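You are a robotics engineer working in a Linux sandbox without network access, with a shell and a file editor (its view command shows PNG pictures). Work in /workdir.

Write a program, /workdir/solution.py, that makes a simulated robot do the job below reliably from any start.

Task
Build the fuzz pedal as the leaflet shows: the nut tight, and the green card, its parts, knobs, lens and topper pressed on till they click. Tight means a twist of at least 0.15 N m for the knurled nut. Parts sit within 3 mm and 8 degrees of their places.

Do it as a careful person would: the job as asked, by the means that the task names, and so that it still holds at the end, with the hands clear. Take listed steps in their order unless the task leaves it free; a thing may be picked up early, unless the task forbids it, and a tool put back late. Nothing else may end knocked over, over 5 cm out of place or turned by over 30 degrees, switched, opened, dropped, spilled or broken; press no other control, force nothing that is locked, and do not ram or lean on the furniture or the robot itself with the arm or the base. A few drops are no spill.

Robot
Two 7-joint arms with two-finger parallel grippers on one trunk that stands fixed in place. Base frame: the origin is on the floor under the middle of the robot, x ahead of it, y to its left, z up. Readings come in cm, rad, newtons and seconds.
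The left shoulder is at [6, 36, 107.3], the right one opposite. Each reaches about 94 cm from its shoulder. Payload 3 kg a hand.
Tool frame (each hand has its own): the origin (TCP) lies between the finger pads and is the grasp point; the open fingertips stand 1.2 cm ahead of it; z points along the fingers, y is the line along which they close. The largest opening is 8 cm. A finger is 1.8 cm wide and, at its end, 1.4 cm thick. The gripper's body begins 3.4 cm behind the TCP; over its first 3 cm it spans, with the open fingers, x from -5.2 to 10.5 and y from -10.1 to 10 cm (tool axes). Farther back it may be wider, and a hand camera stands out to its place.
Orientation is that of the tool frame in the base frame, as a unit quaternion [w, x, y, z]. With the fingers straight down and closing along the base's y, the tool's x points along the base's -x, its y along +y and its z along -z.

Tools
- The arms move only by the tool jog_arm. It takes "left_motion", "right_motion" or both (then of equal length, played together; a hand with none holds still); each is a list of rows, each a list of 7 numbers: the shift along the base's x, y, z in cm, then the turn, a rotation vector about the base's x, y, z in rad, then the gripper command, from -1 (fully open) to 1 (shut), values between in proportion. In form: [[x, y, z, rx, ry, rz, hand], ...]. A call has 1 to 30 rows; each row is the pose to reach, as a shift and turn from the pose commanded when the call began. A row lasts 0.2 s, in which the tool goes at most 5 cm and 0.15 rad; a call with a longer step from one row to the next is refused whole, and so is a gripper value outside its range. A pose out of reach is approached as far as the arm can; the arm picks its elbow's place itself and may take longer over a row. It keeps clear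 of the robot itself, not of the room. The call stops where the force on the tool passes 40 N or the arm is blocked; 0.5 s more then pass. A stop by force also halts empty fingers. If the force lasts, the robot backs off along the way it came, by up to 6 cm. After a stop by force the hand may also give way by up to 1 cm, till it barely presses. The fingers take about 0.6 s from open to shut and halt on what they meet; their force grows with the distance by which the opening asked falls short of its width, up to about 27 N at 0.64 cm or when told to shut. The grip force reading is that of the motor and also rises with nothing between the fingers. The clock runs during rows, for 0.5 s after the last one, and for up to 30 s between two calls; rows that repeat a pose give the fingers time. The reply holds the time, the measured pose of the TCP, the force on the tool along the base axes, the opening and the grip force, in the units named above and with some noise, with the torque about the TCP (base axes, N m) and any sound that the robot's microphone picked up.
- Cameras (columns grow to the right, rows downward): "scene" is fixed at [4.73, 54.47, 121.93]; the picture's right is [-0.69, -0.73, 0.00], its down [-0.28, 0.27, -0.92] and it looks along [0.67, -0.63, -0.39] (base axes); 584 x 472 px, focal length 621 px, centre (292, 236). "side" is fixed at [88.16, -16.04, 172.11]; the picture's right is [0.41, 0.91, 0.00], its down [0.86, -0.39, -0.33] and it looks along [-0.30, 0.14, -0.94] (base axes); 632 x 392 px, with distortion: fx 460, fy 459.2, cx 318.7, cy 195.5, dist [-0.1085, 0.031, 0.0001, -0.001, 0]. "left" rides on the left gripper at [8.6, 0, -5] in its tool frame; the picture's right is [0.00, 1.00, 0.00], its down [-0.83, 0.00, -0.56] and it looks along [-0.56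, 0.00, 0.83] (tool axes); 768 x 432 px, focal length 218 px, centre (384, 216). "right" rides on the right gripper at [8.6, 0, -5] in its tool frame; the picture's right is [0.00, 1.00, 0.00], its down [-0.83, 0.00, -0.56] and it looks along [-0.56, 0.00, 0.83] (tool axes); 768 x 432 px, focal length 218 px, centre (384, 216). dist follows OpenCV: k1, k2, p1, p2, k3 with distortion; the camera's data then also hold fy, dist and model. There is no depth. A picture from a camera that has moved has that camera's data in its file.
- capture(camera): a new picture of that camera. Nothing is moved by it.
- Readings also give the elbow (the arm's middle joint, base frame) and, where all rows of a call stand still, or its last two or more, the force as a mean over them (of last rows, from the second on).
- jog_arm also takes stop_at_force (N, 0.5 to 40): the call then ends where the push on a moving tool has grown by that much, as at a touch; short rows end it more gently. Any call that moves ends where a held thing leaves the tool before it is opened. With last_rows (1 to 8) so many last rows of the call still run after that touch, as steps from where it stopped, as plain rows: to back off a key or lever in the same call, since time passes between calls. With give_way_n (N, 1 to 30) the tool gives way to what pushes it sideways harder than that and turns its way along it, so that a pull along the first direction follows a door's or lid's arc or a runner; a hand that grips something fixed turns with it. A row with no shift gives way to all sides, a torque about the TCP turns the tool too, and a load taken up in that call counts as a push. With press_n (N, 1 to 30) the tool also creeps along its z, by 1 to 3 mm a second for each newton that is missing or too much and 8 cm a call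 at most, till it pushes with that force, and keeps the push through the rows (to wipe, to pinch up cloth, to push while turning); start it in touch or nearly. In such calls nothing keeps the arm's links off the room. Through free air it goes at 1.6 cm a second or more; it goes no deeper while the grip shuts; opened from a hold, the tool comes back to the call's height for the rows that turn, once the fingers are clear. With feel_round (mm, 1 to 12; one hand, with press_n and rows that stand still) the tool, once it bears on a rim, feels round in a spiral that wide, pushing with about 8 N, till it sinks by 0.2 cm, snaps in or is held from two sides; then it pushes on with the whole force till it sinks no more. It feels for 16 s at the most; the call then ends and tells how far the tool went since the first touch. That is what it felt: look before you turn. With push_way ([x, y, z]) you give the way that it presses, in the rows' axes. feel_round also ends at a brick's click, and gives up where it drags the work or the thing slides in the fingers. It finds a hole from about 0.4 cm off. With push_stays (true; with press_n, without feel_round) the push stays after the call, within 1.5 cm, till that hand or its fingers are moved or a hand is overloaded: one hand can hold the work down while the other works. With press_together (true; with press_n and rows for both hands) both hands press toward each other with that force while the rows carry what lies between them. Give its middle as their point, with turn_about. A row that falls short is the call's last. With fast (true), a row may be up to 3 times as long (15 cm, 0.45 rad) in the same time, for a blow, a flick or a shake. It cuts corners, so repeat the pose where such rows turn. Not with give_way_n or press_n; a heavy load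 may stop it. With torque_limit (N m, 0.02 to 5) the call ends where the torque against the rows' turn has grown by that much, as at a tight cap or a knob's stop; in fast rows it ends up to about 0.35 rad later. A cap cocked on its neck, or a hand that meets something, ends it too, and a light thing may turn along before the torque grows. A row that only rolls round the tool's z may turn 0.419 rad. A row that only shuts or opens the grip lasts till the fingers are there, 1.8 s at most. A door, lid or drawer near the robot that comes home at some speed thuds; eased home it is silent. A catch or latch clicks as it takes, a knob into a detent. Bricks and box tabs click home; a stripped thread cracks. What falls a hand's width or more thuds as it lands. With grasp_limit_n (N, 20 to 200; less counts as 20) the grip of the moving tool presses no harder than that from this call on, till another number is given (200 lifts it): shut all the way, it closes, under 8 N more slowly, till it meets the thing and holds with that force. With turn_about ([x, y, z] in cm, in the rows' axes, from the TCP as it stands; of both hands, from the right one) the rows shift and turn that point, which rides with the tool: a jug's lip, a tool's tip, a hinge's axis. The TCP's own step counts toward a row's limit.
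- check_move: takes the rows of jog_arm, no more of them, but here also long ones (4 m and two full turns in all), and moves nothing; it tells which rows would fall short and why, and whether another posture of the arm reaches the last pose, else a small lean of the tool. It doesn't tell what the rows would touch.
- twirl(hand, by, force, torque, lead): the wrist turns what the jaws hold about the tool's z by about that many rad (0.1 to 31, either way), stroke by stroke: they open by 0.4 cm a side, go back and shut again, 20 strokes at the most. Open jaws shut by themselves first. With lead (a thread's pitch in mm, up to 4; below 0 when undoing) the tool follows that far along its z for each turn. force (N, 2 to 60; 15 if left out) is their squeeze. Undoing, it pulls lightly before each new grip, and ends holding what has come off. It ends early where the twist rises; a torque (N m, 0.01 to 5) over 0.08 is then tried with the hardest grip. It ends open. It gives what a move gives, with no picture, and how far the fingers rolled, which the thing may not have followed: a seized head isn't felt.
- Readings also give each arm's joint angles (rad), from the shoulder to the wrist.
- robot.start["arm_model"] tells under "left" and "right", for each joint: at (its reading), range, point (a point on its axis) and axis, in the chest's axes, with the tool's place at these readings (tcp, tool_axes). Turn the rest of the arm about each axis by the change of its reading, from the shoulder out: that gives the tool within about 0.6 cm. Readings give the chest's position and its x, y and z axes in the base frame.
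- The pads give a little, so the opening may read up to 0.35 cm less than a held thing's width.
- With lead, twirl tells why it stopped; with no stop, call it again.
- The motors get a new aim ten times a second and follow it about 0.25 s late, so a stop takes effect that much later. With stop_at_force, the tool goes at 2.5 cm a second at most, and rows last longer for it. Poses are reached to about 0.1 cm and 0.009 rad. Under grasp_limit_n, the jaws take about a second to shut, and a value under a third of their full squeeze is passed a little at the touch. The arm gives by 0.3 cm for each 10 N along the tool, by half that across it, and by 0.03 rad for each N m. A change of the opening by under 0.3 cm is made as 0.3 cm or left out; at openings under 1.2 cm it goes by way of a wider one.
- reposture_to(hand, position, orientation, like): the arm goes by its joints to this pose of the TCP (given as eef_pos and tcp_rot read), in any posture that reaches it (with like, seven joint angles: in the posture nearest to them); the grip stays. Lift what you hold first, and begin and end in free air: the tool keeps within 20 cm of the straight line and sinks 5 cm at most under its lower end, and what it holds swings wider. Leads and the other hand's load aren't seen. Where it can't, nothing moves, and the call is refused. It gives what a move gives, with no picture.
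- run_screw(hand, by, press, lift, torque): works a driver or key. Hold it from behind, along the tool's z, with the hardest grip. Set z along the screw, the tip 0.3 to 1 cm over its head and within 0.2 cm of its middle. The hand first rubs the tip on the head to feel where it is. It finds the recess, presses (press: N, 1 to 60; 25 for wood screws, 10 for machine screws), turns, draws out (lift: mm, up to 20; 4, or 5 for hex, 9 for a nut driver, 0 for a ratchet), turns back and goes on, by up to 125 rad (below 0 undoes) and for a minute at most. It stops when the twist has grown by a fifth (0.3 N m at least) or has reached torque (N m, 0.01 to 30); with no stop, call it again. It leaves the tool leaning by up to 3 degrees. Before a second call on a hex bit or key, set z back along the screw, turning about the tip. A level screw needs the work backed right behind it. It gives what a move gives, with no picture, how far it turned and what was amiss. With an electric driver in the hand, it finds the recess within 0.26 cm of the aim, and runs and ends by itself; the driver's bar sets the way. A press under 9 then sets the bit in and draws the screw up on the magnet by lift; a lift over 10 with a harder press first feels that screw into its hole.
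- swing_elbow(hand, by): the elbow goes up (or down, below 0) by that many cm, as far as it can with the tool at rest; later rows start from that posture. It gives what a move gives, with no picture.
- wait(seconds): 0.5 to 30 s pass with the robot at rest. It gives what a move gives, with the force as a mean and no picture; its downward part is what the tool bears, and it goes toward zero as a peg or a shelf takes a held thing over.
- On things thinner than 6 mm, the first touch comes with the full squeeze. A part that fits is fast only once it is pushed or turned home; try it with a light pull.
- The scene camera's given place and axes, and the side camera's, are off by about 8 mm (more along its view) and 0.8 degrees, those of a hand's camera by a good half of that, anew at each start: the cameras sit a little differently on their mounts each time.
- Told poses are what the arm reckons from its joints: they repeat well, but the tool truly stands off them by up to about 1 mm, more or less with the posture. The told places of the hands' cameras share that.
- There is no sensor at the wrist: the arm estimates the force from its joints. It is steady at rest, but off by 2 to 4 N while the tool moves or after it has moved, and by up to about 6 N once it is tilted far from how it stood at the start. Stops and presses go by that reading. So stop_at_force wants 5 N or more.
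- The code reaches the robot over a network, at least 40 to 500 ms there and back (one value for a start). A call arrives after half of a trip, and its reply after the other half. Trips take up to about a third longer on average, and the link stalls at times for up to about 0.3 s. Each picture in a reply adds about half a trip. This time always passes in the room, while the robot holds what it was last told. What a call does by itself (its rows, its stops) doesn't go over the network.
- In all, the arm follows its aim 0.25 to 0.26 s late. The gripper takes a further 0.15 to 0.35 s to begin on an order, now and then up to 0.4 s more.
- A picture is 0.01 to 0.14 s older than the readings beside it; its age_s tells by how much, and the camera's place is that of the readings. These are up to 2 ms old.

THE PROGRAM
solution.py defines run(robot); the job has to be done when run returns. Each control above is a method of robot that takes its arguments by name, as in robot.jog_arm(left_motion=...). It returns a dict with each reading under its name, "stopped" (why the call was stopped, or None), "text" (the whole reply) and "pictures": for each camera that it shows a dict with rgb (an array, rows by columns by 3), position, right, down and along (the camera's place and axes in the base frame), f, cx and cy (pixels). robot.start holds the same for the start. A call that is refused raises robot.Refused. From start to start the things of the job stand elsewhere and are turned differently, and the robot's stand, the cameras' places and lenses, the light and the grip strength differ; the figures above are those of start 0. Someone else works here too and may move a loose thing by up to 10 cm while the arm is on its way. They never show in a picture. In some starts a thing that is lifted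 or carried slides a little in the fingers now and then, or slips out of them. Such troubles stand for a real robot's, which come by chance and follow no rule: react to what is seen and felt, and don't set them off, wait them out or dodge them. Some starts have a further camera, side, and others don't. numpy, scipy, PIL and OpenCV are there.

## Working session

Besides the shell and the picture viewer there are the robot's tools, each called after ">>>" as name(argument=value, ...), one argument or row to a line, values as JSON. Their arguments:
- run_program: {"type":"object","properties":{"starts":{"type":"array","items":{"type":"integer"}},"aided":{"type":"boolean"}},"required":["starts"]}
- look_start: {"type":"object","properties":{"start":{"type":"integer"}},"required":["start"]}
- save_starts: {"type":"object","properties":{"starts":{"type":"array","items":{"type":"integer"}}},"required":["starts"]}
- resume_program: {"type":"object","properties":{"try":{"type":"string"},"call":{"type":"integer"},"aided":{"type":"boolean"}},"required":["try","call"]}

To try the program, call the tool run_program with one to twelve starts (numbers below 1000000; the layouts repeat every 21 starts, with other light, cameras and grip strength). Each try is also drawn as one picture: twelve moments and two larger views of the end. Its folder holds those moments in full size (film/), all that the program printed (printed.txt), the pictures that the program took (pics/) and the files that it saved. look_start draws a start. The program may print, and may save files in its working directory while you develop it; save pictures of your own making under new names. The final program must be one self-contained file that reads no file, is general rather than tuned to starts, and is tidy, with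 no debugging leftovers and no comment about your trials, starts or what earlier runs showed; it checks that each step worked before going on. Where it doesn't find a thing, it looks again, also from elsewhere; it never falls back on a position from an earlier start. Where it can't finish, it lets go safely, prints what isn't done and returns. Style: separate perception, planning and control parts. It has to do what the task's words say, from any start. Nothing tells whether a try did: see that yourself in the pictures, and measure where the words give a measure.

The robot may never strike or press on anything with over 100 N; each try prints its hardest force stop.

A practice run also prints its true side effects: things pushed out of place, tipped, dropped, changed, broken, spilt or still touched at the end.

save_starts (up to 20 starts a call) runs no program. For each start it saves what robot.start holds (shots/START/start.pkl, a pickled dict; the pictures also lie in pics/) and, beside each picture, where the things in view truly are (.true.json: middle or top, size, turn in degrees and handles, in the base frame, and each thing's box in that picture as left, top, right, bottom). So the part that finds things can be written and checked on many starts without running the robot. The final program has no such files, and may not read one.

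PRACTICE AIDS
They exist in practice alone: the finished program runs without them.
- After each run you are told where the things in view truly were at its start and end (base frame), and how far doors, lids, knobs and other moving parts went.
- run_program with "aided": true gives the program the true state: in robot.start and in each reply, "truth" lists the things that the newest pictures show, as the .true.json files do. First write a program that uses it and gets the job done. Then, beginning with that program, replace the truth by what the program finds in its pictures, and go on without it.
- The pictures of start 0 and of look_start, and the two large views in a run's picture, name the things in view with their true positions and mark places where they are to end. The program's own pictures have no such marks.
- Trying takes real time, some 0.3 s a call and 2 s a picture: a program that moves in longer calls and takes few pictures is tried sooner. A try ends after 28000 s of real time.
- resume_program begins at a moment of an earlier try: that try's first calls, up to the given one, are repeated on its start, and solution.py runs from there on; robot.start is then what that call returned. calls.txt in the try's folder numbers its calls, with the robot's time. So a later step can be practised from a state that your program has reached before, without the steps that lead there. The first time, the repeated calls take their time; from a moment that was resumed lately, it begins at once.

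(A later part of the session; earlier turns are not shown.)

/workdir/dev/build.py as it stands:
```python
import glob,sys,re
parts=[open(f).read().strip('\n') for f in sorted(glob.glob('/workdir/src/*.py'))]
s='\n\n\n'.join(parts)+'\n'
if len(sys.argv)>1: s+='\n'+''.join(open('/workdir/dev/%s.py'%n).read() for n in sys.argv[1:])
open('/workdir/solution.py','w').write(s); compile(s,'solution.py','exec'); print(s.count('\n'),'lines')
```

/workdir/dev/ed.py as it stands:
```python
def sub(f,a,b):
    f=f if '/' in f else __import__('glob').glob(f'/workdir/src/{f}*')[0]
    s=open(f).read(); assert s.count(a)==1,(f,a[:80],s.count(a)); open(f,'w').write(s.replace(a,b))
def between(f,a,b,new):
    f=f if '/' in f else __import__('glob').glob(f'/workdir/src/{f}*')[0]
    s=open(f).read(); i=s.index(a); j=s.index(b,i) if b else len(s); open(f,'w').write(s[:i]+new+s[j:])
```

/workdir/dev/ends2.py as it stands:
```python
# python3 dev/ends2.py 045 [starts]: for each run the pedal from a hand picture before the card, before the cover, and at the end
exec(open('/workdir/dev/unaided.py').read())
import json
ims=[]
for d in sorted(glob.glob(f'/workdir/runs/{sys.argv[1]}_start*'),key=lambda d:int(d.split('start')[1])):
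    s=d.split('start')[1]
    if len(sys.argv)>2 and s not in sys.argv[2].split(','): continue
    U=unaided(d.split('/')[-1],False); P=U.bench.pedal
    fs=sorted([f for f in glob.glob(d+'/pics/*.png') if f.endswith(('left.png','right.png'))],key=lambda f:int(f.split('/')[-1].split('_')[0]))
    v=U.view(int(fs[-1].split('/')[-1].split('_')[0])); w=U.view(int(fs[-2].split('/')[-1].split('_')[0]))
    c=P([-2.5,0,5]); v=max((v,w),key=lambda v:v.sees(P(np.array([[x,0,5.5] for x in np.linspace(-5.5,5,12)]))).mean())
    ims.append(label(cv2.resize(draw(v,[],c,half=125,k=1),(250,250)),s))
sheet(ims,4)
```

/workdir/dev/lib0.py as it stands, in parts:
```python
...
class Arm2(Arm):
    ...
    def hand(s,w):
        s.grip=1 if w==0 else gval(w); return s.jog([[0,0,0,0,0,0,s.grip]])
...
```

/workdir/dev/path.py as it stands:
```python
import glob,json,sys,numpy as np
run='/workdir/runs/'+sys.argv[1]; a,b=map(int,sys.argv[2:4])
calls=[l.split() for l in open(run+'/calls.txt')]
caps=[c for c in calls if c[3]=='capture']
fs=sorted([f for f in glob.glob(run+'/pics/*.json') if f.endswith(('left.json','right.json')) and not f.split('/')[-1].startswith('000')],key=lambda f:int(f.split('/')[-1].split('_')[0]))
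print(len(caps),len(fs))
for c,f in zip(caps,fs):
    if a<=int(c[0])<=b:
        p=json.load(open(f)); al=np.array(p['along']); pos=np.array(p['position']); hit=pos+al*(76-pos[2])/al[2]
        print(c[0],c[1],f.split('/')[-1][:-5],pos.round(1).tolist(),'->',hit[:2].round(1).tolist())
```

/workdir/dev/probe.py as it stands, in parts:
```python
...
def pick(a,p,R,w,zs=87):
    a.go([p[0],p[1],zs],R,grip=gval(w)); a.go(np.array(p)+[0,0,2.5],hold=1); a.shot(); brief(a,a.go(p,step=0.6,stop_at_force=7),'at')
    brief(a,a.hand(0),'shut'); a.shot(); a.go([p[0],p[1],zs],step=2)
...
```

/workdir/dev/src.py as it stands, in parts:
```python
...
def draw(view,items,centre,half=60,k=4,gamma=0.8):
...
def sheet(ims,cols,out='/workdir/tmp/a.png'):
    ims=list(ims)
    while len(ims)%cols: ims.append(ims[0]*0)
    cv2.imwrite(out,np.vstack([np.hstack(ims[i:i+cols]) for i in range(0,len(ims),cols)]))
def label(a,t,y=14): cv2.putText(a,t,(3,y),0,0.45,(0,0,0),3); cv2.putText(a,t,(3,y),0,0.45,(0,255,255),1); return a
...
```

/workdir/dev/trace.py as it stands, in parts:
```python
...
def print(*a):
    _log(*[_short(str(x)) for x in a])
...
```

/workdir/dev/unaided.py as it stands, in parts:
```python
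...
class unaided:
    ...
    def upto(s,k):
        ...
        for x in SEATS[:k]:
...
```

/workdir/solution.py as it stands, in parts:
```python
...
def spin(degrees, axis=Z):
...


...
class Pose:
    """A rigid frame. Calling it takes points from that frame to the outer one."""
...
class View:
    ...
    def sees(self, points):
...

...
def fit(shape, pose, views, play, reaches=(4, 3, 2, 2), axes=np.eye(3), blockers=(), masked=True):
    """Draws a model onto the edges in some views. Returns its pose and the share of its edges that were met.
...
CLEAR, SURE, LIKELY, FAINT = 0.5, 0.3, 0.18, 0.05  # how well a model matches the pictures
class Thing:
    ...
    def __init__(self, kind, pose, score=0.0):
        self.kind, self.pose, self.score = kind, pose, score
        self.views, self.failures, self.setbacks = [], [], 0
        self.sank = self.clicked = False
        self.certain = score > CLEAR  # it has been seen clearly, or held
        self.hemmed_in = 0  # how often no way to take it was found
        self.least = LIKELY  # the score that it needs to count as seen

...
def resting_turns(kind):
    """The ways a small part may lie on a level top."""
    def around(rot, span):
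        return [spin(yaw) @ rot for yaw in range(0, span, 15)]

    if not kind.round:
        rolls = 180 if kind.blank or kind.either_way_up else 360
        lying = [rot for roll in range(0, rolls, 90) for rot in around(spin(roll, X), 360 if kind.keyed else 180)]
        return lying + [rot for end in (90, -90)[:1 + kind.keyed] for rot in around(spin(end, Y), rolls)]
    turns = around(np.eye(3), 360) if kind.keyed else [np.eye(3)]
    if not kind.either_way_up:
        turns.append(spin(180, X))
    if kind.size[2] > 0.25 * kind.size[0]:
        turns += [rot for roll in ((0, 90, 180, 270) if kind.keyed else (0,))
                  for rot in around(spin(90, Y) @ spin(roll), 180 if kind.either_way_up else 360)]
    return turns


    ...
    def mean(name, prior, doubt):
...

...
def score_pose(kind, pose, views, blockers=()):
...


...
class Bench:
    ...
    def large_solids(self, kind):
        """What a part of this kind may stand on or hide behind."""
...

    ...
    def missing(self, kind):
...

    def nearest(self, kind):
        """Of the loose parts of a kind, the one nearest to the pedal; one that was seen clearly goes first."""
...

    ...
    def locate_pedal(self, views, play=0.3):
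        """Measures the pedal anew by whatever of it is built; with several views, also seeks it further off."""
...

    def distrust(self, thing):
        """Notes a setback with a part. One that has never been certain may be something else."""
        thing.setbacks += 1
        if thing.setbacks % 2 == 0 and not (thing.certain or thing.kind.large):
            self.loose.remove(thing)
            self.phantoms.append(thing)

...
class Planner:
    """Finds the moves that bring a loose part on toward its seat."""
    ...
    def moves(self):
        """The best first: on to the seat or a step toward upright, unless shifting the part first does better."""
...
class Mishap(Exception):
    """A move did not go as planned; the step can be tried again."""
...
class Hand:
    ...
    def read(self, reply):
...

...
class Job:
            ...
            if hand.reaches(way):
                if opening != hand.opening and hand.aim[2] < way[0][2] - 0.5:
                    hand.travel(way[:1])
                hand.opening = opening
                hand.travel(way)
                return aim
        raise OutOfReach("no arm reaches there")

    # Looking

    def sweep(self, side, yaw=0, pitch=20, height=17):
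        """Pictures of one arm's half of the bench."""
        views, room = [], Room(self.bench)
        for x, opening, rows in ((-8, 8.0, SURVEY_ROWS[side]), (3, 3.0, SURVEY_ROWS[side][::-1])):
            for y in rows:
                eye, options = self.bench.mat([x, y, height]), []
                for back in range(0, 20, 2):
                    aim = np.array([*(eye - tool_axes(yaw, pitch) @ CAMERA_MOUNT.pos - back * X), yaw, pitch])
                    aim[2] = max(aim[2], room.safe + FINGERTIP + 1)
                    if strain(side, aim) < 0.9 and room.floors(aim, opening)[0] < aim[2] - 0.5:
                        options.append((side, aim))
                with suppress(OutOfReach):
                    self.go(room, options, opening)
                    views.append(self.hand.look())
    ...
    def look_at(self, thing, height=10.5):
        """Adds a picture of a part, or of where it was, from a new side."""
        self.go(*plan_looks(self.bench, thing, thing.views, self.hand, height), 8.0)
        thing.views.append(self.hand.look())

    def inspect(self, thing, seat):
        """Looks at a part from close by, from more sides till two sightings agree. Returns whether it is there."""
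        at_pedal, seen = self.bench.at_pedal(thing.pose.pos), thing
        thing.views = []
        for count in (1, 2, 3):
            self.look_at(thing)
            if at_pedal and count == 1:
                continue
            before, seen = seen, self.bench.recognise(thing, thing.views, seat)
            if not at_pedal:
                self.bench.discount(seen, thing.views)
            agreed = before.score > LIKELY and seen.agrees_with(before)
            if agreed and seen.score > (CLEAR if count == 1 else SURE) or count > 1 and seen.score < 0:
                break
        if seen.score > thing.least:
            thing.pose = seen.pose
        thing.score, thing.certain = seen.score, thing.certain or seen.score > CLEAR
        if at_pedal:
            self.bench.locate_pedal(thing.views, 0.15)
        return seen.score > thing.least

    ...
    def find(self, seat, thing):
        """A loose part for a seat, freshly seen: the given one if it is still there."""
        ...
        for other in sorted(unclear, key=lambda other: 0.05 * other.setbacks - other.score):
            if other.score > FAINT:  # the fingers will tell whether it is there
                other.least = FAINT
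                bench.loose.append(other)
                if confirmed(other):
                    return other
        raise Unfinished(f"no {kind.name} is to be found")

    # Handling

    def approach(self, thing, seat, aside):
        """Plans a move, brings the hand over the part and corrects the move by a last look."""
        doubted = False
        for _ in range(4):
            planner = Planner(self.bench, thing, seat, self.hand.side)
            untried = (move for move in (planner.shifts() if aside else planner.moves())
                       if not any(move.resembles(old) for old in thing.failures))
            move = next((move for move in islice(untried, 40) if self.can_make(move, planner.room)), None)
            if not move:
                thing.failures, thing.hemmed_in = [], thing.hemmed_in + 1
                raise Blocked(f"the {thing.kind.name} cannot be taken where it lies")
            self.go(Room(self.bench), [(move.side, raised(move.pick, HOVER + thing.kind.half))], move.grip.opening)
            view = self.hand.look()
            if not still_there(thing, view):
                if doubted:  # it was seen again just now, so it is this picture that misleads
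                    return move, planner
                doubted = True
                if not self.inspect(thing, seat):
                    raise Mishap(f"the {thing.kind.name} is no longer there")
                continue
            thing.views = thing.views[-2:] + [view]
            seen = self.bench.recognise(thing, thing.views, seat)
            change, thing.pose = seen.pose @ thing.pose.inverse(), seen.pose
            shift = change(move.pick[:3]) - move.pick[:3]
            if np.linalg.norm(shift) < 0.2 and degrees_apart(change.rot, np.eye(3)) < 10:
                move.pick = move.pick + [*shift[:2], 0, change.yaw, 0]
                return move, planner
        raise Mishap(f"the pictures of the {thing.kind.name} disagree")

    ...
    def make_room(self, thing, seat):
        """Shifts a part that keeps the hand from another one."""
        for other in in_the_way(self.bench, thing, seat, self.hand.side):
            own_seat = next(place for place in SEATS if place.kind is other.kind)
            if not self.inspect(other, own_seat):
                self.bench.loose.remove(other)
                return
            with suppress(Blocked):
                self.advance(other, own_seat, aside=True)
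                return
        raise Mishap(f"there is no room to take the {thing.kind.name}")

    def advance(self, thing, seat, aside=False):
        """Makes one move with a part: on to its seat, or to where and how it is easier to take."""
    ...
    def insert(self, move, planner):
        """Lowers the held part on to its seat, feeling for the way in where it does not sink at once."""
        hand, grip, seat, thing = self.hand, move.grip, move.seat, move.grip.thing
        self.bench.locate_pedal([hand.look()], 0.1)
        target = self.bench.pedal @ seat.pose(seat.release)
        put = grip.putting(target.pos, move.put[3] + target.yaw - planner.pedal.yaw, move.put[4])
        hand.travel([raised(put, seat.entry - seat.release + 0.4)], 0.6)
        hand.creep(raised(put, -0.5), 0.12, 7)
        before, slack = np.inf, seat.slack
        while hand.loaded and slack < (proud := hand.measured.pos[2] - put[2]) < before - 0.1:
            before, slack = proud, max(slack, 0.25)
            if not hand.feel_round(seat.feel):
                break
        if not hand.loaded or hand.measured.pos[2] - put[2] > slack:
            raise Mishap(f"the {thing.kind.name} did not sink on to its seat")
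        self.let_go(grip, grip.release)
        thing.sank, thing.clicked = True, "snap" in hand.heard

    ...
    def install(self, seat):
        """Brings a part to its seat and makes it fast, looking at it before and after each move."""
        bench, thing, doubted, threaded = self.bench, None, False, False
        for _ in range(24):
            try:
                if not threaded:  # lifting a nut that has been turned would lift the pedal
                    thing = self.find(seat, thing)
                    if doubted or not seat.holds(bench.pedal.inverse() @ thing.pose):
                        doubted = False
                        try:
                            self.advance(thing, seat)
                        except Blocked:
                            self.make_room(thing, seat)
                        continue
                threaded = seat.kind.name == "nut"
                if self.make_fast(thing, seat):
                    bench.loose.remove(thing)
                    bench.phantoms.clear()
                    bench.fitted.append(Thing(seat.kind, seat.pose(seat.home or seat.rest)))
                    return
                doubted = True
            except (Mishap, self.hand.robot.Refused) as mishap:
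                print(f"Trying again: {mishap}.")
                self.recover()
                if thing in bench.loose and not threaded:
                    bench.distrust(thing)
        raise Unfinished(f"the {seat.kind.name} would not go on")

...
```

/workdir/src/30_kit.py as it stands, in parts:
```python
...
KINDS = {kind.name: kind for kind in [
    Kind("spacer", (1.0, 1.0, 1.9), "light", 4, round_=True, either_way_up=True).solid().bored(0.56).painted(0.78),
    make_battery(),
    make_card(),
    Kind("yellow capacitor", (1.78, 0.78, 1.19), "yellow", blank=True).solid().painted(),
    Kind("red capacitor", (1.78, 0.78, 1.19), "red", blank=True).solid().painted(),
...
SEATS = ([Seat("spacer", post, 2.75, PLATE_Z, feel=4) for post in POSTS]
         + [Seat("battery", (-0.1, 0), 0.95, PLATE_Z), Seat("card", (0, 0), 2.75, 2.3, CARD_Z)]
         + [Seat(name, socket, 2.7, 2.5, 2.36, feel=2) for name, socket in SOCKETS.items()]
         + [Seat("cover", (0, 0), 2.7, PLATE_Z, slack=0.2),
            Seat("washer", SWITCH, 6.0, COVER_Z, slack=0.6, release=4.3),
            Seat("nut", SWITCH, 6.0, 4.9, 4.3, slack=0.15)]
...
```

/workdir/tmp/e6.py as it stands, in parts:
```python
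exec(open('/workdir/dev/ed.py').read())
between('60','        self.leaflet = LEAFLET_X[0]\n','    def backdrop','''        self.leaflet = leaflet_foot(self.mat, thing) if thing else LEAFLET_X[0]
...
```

```bash
cd /workdir && python3 - <<'EOF'
exec(open('dev/ed.py').read())
sub('45','''        self.sank = self.clicked = False
''','''        self.sank = self.clicked = self.moved = False
''')
sub('45','''    if kind.size[2] > 0.25 * kind.size[0]:
        turns += [rot for roll in ((0, 90, 180, 270) if kind.keyed else (0,))
                  for rot in around(spin(90, Y) @ spin(roll), 180 if kind.either_way_up else 360)]
    return turns
''','''    return turns + [rot for roll in ((0, 90, 180, 270) if kind.keyed else (0,))
                    for rot in around(spin(90, Y) @ spin(roll), 180 if kind.either_way_up else 360)]
''')
sub('50','''    def distrust(self, thing):''','''    def watch(self, view):
        """Marks the card or the cover as moved if a picture shows its place well, and does not show it there."""
        for thing in self.loose:
            kind, pose = thing.kind, thing.pose
            if kind.large and view.sees(pose(kind.skin)).mean() > 0.5 and np.linalg.norm(view.eye.pos - pose.pos) < 30:
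                blockers = self.large_solids(kind)
                pose, met = fit(kind.shape, pose, [view], (0.15, 0.15, 0.05, 3, 3, 5), blockers=blockers)
                thing.moved |= met < 0.27 and score_pose(kind, pose, [view], blockers) < FAINT

    def distrust(self, thing):''')
sub('80','''    # Looking

''','''    # Looking

    def look(self):
        view = self.hand.look()
        self.bench.watch(view)
        return view

''')
sub('80','thing.views.append(self.hand.look())','thing.views.append(self.look())')
sub('80','''            view = self.hand.look()
            if not still_there''','''            view = self.look()
            if not still_there''')
sub('80','self.bench.locate_pedal([hand.look()], 0.1)','self.bench.locate_pedal([self.look()], 0.1)')
sub('80','''        thing.score, thing.certain = seen.score, thing.certain or seen.score > CLEAR
''','''        thing.score, thing.certain, thing.moved = seen.score, thing.certain or seen.score > CLEAR, False
''')
sub('80','''    # Handling
''','''    def keep_track(self):
        """Finds the large parts that have been moved, since they may now be in the hand's way."""
        for thing in [thing for thing in self.bench.loose if thing.moved]:
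            self.find(seat_for(thing.kind), thing)

    # Handling
''')
sub('80','''            own_seat = next(place for place in SEATS if place.kind is other.kind)
            if not self.inspect(other, own_seat):
                self.bench.loose.remove(other)
                return
            with suppress(Blocked):
                self.advance(other, own_seat, aside=True)
''','''            if not self.inspect(other, seat_for(other.kind)):
                self.bench.loose.remove(other)
                return
            with suppress(Blocked):
                self.advance(other, seat_for(other.kind), aside=True)
''')
sub('80','''                    thing = self.find(seat, thing)
''','''                    thing = self.find(seat, thing)
                    self.keep_track()
''')
sub('80','''        before, slack = np.inf, seat.slack
''','''        if hand.loaded and hand.width < grip.width - 0.6:
            raise Mishap(f"the {thing.kind.name} has turned in the fingers")
        before, slack = np.inf, seat.slack
''')
s=open('src/30_kit.py').read().rstrip('\n')+'''


def seat_for(kind):
    return next(seat for seat in SEATS if seat.kind is kind)
'''
open('src/30_kit.py','w').write(s)
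EOF
python3 dev/build.py; awk 'length>120' solution.py; cat > tmp/t_rim.py <<'EOF'
exec(open('/workdir/dev/unaided.py').read())
U=unaided('044_start163'); B=U.upto(10); k=KINDS['washer']; seat=SEATS[10]
th=B.nearest(k)
for p,z in (([47.7,-1.1],76),([55,-13.5],76.9),([50,-8],76)):
  for yaw in (0,40,90,135):
    th.pose=Pose([*p,z+1.22],spin(yaw)@spin(90,Y)); t=time.time()
    ms=list(islice(Planner(B,th,seat,'right').moves(),2)); print(p,yaw,[(round(m.cost,1),round(m.grip.width,2),m.pick.round(1)[2:].tolist(),m.put.round(1)[2:].tolist(),round(m.outcome.tilt)) for m in ms],round(time.time()-t,1))
EOF
python3 tmp/t_rim.py; sed -n 60,135p src/60_room.py
```

```text
2333 lines
[47.7, -1.1] 0 [(np.float64(2.9), np.float64(2.44), [78.0, 180.0, -15.0], [77.6, 120.0, 35.0], 0), (np.float64(3.0), np.float64(2.44), [78.0, 180.0, -15.0], [77.6, 150.0, 35.0], 0)] 0.4
[47.7, -1.1] 40 [(np.float64(1.3), np.float64(2.44), [77.7, 40.0, -15.0], [77.6, 40.0, 35.0], 180), (np.float64(1.4), np.float64(2.44), [77.7, 40.0, -15.0], [77.6, 40.0, 35.0], 180)] 0.4
[47.7, -1.1] 90 [(np.float64(1.3), np.float64(2.44), [77.7, 90.0, -15.0], [77.6, 90.0, 35.0], 180), (np.float64(1.4), np.float64(2.44), [77.7, 90.0, -15.0], [77.6, 60.0, 35.0], 180)] 0.4
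[47.7, -1.1] 135 [(np.float64(1.5), np.float64(2.44), [77.7, -45.0, 35.0], [77.6, -15.0, -15.0], 180), (np.float64(1.5), np.float64(2.44), [77.7, 135.0, -15.0], [77.6, 105.0, 35.0], 180)] 0.4
[55, -13.5] 0 [(np.float64(1.4), np.float64(2.44), [78.6, 0.0, -15.0], [77.6, 0.0, 35.0], 180), (np.float64(1.5), np.float64(2.44), [78.6, 0.0, -15.0], [77.6, 0.0, 35.0], 180)] 0.5
[55, -13.5] 40 [(np.float64(1.4), np.float64(2.44), [78.6, 40.0, -15.0], [77.6, 40.0, 35.0], 180), (np.float64(1.4), np.float64(2.44), [78.6, 40.0, -15.0], [77.6, 40.0, 35.0], 180)] 0.4
[55, -13.5] 90 [(np.float64(0.1), np.float64(0.29), [78.6, 0.0, 0.0], [77.7, 0.0, 0.0], 90), (np.float64(0.1), np.float64(0.29), [78.6, 0.0, 0.0], [77.7, 0.0, 0.0], 90)] 3.1
[55, -13.5] 135 [(np.float64(1.4), np.float64(2.44), [78.4, 135.0, 45.0], [77.5, 135.0, -15.0], 0), (np.float64(1.4), np.float64(2.44), [78.4, 135.0, 45.0], [77.5, 135.0, -15.0], 0)] 0.4
[50, -8] 0 [(np.float64(1.4), np.float64(2.44), [77.7, 0.0, -15.0], [77.6, 0.0, 35.0], 180), (np.float64(1.4), np.float64(2.44), [77.7, 0.0, -15.0], [77.6, 30.0, 35.0], 180)] 0.4
[50, -8] 40 [(np.float64(1.3), np.float64(2.44), [77.7, 40.0, -15.0], [77.6, 40.0, 35.0], 180), (np.float64(1.4), np.float64(2.44), [77.7, 40.0, -15.0], [77.6, 40.0, 35.0], 180)] 0.4
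[50, -8] 90 [(np.float64(1.0), np.float64(2.44), [77.7, 90.0, 45.0], [77.5, 90.0, -15.0], 0), (np.float64(1.0), np.float64(2.44), [77.7, 90.0, 45.0], [77.5, 90.0, -15.0], 0)] 0.4
[50, -8] 135 [(np.float64(1.1), np.float64(2.44), [77.7, 135.0, 45.0], [77.5, 135.0, -15.0], 0), (np.float64(1.2), np.float64(2.44), [77.7, 135.0, 45.0], [77.5, 135.0, -15.0], 0)] 0.4
    x, y, z = mat.local(thing.pose(thing.kind.skin)).T
    if y.mean() > LEAFLET_Y[1] or thing.score < SURE and thing.hemmed_in < 2:
        return LEAFLET_X[0]
    spare = min(0.2 * (thing.level + thing.hemmed_in), 0.6)
    return np.clip((x - (z + MAT_Z - TABLE_Z) / LEAFLET_SLOPE).max() + spare, *LEAFLET_X)


class Room:
    """The space that is free for the hand. The fingers may reach into the one part that is being handled."""

    FINGER_MARGINS, BODY_MARGINS, PRICES = (0.28, 0.16, 0.04), (0.8, 0.4, 0.2), (0.0, 0.4, 1.2)
    GAP = 0.1

    def __init__(self, bench, thing=None):
        self.mat, self.known = bench.mat, {}
        area = self.mat([5, 0, 0]), np.array([21, 52])
        self.fine = bench.relief(bench.solids(but=thing), *area, 0.04)
        self.others = bench.relief(bench.solids(but=thing), *area, 0.2)
        self.coarse = bench.relief(bench.solids(), *area, 0.2)
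        self.for_fingers = [self.fine.widened(margin) for margin in self.FINGER_MARGINS]
        self.for_body = [self.coarse.widened(margin) for margin in self.BODY_MARGINS]
        self.safe = MAT_Z + (6.5 if any(bench.missing(kind) for kind in KINDS.values() if kind.large) else 2.8)
        self.leaflet = leaflet_foot(self.mat, thing) if thing else LEAFLET_X[0]

    def backdrop(self, points):
        """A bound on the height of the leaflet, which leans back, and of the things at the far side of the desk."""
        x, y, _ = self.mat.local(points).T
        foot = np.select([(y > LEAFLET_Y[0]) & (y < LEAFLET_Y[1]), y > DESK_Y], [self.leaflet, LEAFLET_X[1]], DESK_X)
        return TABLE_Z + np.clip(LEAFLET_SLOPE * (x - foot), 0, 30)

    def floors(self, aim, *openings):
        """For each width of margin, the lowest height of the aim at which the hand is clear at these openings."""
        key = (*np.round(aim[:2], 2), round(wrap(aim[3]), 1), round(aim[4], 1), *np.round(openings, 2))
            tool = Pose([*aim[:2], 0], tool_axes(*aim[3:]))
            fingers, body = tool(finger_sweep(*key[4:])), tool(BODY_SKIN)
            floors = np.maximum(self.fine.lifts(fingers, self.for_fingers), self.coarse.lifts(body, self.for_body))
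            both = np.vstack([fingers[::2], body])
            if self.mat.local(both)[:, 0].max() > LEAFLET_X[0] - 0.5:
                floors = np.maximum(floors, [(self.backdrop(both + margin * self.mat.rot[:, 0]) - both[:, 2]).max()
                                             for margin in self.FINGER_MARGINS])
            self.known[key] = floors + self.GAP

    def price(self, aim, *openings):
        """What the tightness of an aim costs; infinite if the hand has no room."""
        floors = self.floors(aim, *openings)
        return next((price for price, floor in zip(self.PRICES, floors) if floor < aim[2] + 1e-3), np.inf)

    def route(self, start, end, opening, load=()):
        """A way between two aims that leads over everything, with a load given as points in the tool's frame.

        A hand that leans forward is levelled for a long way, on which its wrist could flip over.
        """
        points = np.vstack([finger_sweep(round(opening, 1))[::3], BODY_SKIN, np.reshape(load, (-1, 3))])
        heights, ways = np.maximum(self.others.widened(1.0), MAT_Z + 1.2 if len(load) else self.safe + 1.0), []
        direct = [start] + steps_along([start, end], 5.0, 20.0)
        levelling = len(direct) > 2 and max(map(forward_lean, direct)) > 0.2
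        forward = np.append(self.mat.rot[:, 0], [0, 0])
        for limit in (np.inf, 2.0, -5.0):  # drawing back first lets the hand turn away from the leaflet
            drawn = [aim - forward * max(self.mat.local(aim[:3])[0] - limit, 0) for aim in (start, end)]
            way, cruise = [start, drawn[0], *(map(upright, drawn) if levelling else ()), drawn[1], end], 0.0
            for aim in [start] + steps_along(way, 1.2, 5.0):
                swept = Pose([*aim[:2], 0], tool_axes(*aim[3:]))(points)
                under = np.maximum(self.others.at(swept, heights), self.backdrop(swept + 0.3 * self.mat.rot[:, 0]))
                cruise = max(cruise, (under - swept[:, 2]).max() + 1.0)
            way = [start] + [raised(aim, max(0, cruise - aim[2])) for aim in way] + [end]
            length = np.linalg.norm(np.diff(np.array(way)[:, :3], axis=0), axis=1).sum()
            ways.append((length + 2 * cruise, [b for a, b in zip(way, way[1:]) if np.abs(b - a).max() > 1e-6] or [end]))
        return min(ways, key=lambda way: way[0])[1]

    @cached_property
    def elbow_room(self):
        """For each cell, how far it lies from anything that is not bare mat."""
        bare = np.abs(self.others.heights - MAT_Z) < 0.05
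        return cv2.distanceTransform(bare.astype(np.uint8), cv2.DIST_L2, 5) * self.others.cell
```

```bash
cd /workdir && python3 - <<'EOF'
exec(open('dev/ed.py').read())
sub('80','''        """Finds the large parts that have been moved, since they may now be in the hand's way."""
        for thing in [thing for thing in self.bench.loose if thing.moved]:
            self.find(seat_for(thing.kind), thing)
''','''        """Finds the large parts that have been moved or lost from sight, since they may be in the hand's way."""
        for kind in (kind for kind in KINDS.values() if kind.large):
            thing = self.bench.nearest(kind)
            if self.bench.missing(kind) or thing and thing.moved:
                self.find(seat_for(kind), thing)
''')
EOF
python3 dev/build.py; awk 'length>120' solution.py; python3 dev/mock.py 42 | tail -3; python3 dev/path.py 045_start166 300 520
```

```text
2335 lines
The pedal is built.
143 143
311 583.8 353_right [57.2, -16.0, 87.1] -> [63.4, -16.0]
316 589.4 358_right [51.6, -11.5, 86.9] -> [57.9, -15.5]
321 600.4 364_right [48.3, -8.8, 87.0] -> [55.9, -8.7]
329 611.5 372_right [55.1, -8.8, 89.6] -> [62.7, -8.8]
332 616.7 375_right [59.6, -13.1, 89.7] -> [51.8, 0.6]
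342 638.6 386_right [58.2, -10.5, 89.8] -> [54.3, -3.7]
346 646.0 390_right [52.8, -6.2, 89.8] -> [66.8, -14.2]
350 652.2 394_right [48.5, -8.8, 89.2] -> [57.5, -8.7]
353 654.0 397_right [55.2, -8.8, 89.8] -> [63.0, -8.7]
356 659.3 400_right [59.8, -13.1, 89.8] -> [51.8, 0.9]
360 668.8 405_left [61.2, -1.8, 89.8] -> [53.1, -15.7]
364 676.6 409_left [48.4, -8.7, 89.2] -> [57.4, -8.7]
375 697.0 420_left [55.2, -8.6, 89.4] -> [62.7, -8.6]
378 701.8 424_left [59.8, -4.3, 89.5] -> [51.8, -17.8]
383 716.7 429_right [48.4, -8.5, 89.1] -> [57.4, -8.6]
386 718.6 432_right [55.3, -8.6, 89.4] -> [62.8, -8.6]
389 723.5 435_right [59.8, -13.0, 89.4] -> [52.0, 0.6]
396 740.9 443_left [61.2, -1.7, 89.5] -> [53.4, -15.1]
401 756.2 448_right [48.4, -8.5, 89.2] -> [57.4, -8.5]
412 774.0 459_right [55.2, -8.6, 89.4] -> [62.7, -8.6]
415 778.8 462_right [59.7, -12.9, 89.5] -> [51.9, 0.5]
419 788.3 467_left [61.2, -1.7, 89.5] -> [53.3, -15.2]
423 794.2 471_left [57.1, -0.3, 90.0] -> [57.2, -10.0]
427 805.0 475_left [47.6, -9.1, 87.9] -> [59.2, -8.8]
430 807.1 478_left [55.2, -8.7, 89.8] -> [63.0, -8.7]
433 811.9 481_left [59.8, -4.4, 89.9] -> [51.6, -18.3]
437 822.1 485_left [65.7, -8.9, 89.2] -> [56.7, -8.7]
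441 831.6 490_left [65.6, -8.7, 89.2] -> [56.6, -8.5]
452 854.5 501_left [56.5, -18.1, 87.0] -> [51.2, -21.1]
456 862.1 505_left [49.7, -19.0, 87.0] -> [62.5, -19.1]
462 873.2 512_right [54.9, -29.3, 82.6] -> [54.9, -18.4]
473 896.8 523_right [53.7, -26.8, 87.1] -> [56.8, -21.4]
478 903.9 528_right [47.2, -20.4, 86.6] -> [53.5, -24.0]
483 915.2 533_right [48.4, -8.8, 86.7] -> [55.7, -8.8]
491 926.7 542_right [55.2, -8.8, 89.5] -> [62.7, -8.7]
494 931.9 545_right [59.7, -13.1, 89.5] -> [51.9, 0.4]
502 947.8 553_right [56.2, -32.4, 87.0] -> [56.1, -26.3]
506 954.8 557_right [53.6, -26.1, 87.0] -> [60.0, -37.0]
511 962.1 562_right [55.8, -38.2, 86.5] -> [56.1, -31.1]
516 974.1 568_right [58.3, -13.4, 86.7] -> [58.3, -6.1]
```

```bash
cd /workdir && cat > dev/crops.py <<'EOF'
# python3 dev/crops.py RUN x y z half n1 n2 ...: crops round a base-frame point
exec(open('/workdir/dev/unaided.py').read())
U=unaided(sys.argv[1],False); c=np.array(list(map(float,sys.argv[2:5]))); h=int(sys.argv[5])
sheet([label(draw(U.view(int(n)),[],c,half=h,k=max(1,round(125/h))),n) for n in sys.argv[6:]],6)
EOF
python3 dev/crops.py 045_start166 57.1 -8.7 79.2 42 364 372 375 386 390 394 397 400 405 409 420 424 429 443 448 459 462 467 471 475 478 481 485 490
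```

```text
(no output)
```

View /workdir/tmp/a.png

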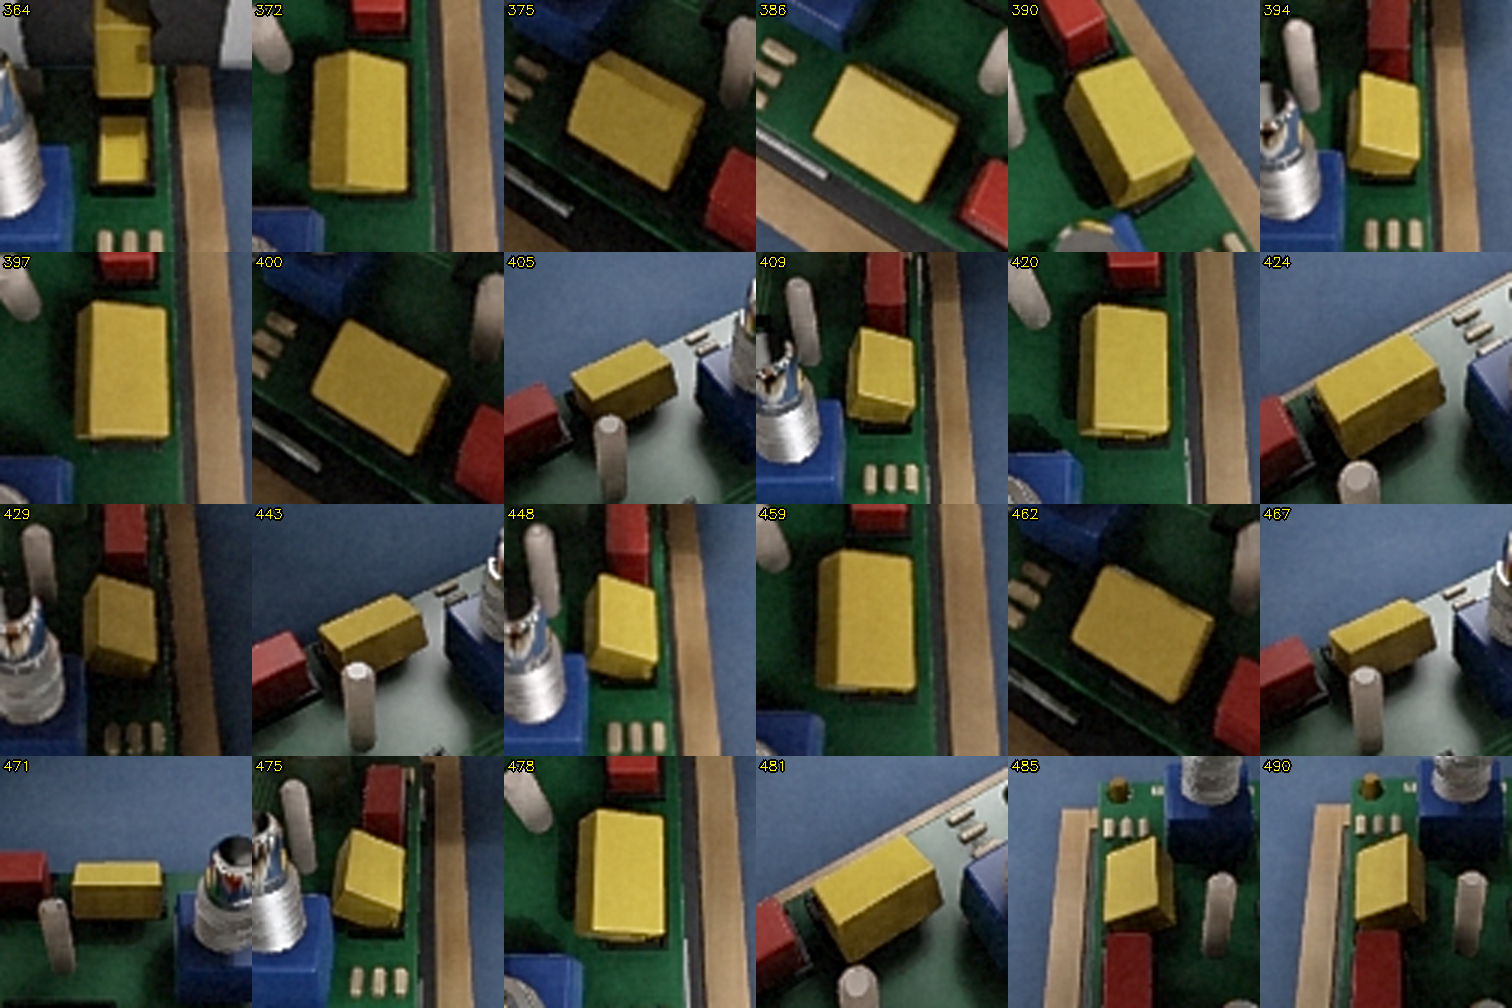

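```bash
cd /workdir && cp solution.py keep/solution_048.py; cp -r src keep/src_048
```

```text
(no output)
```

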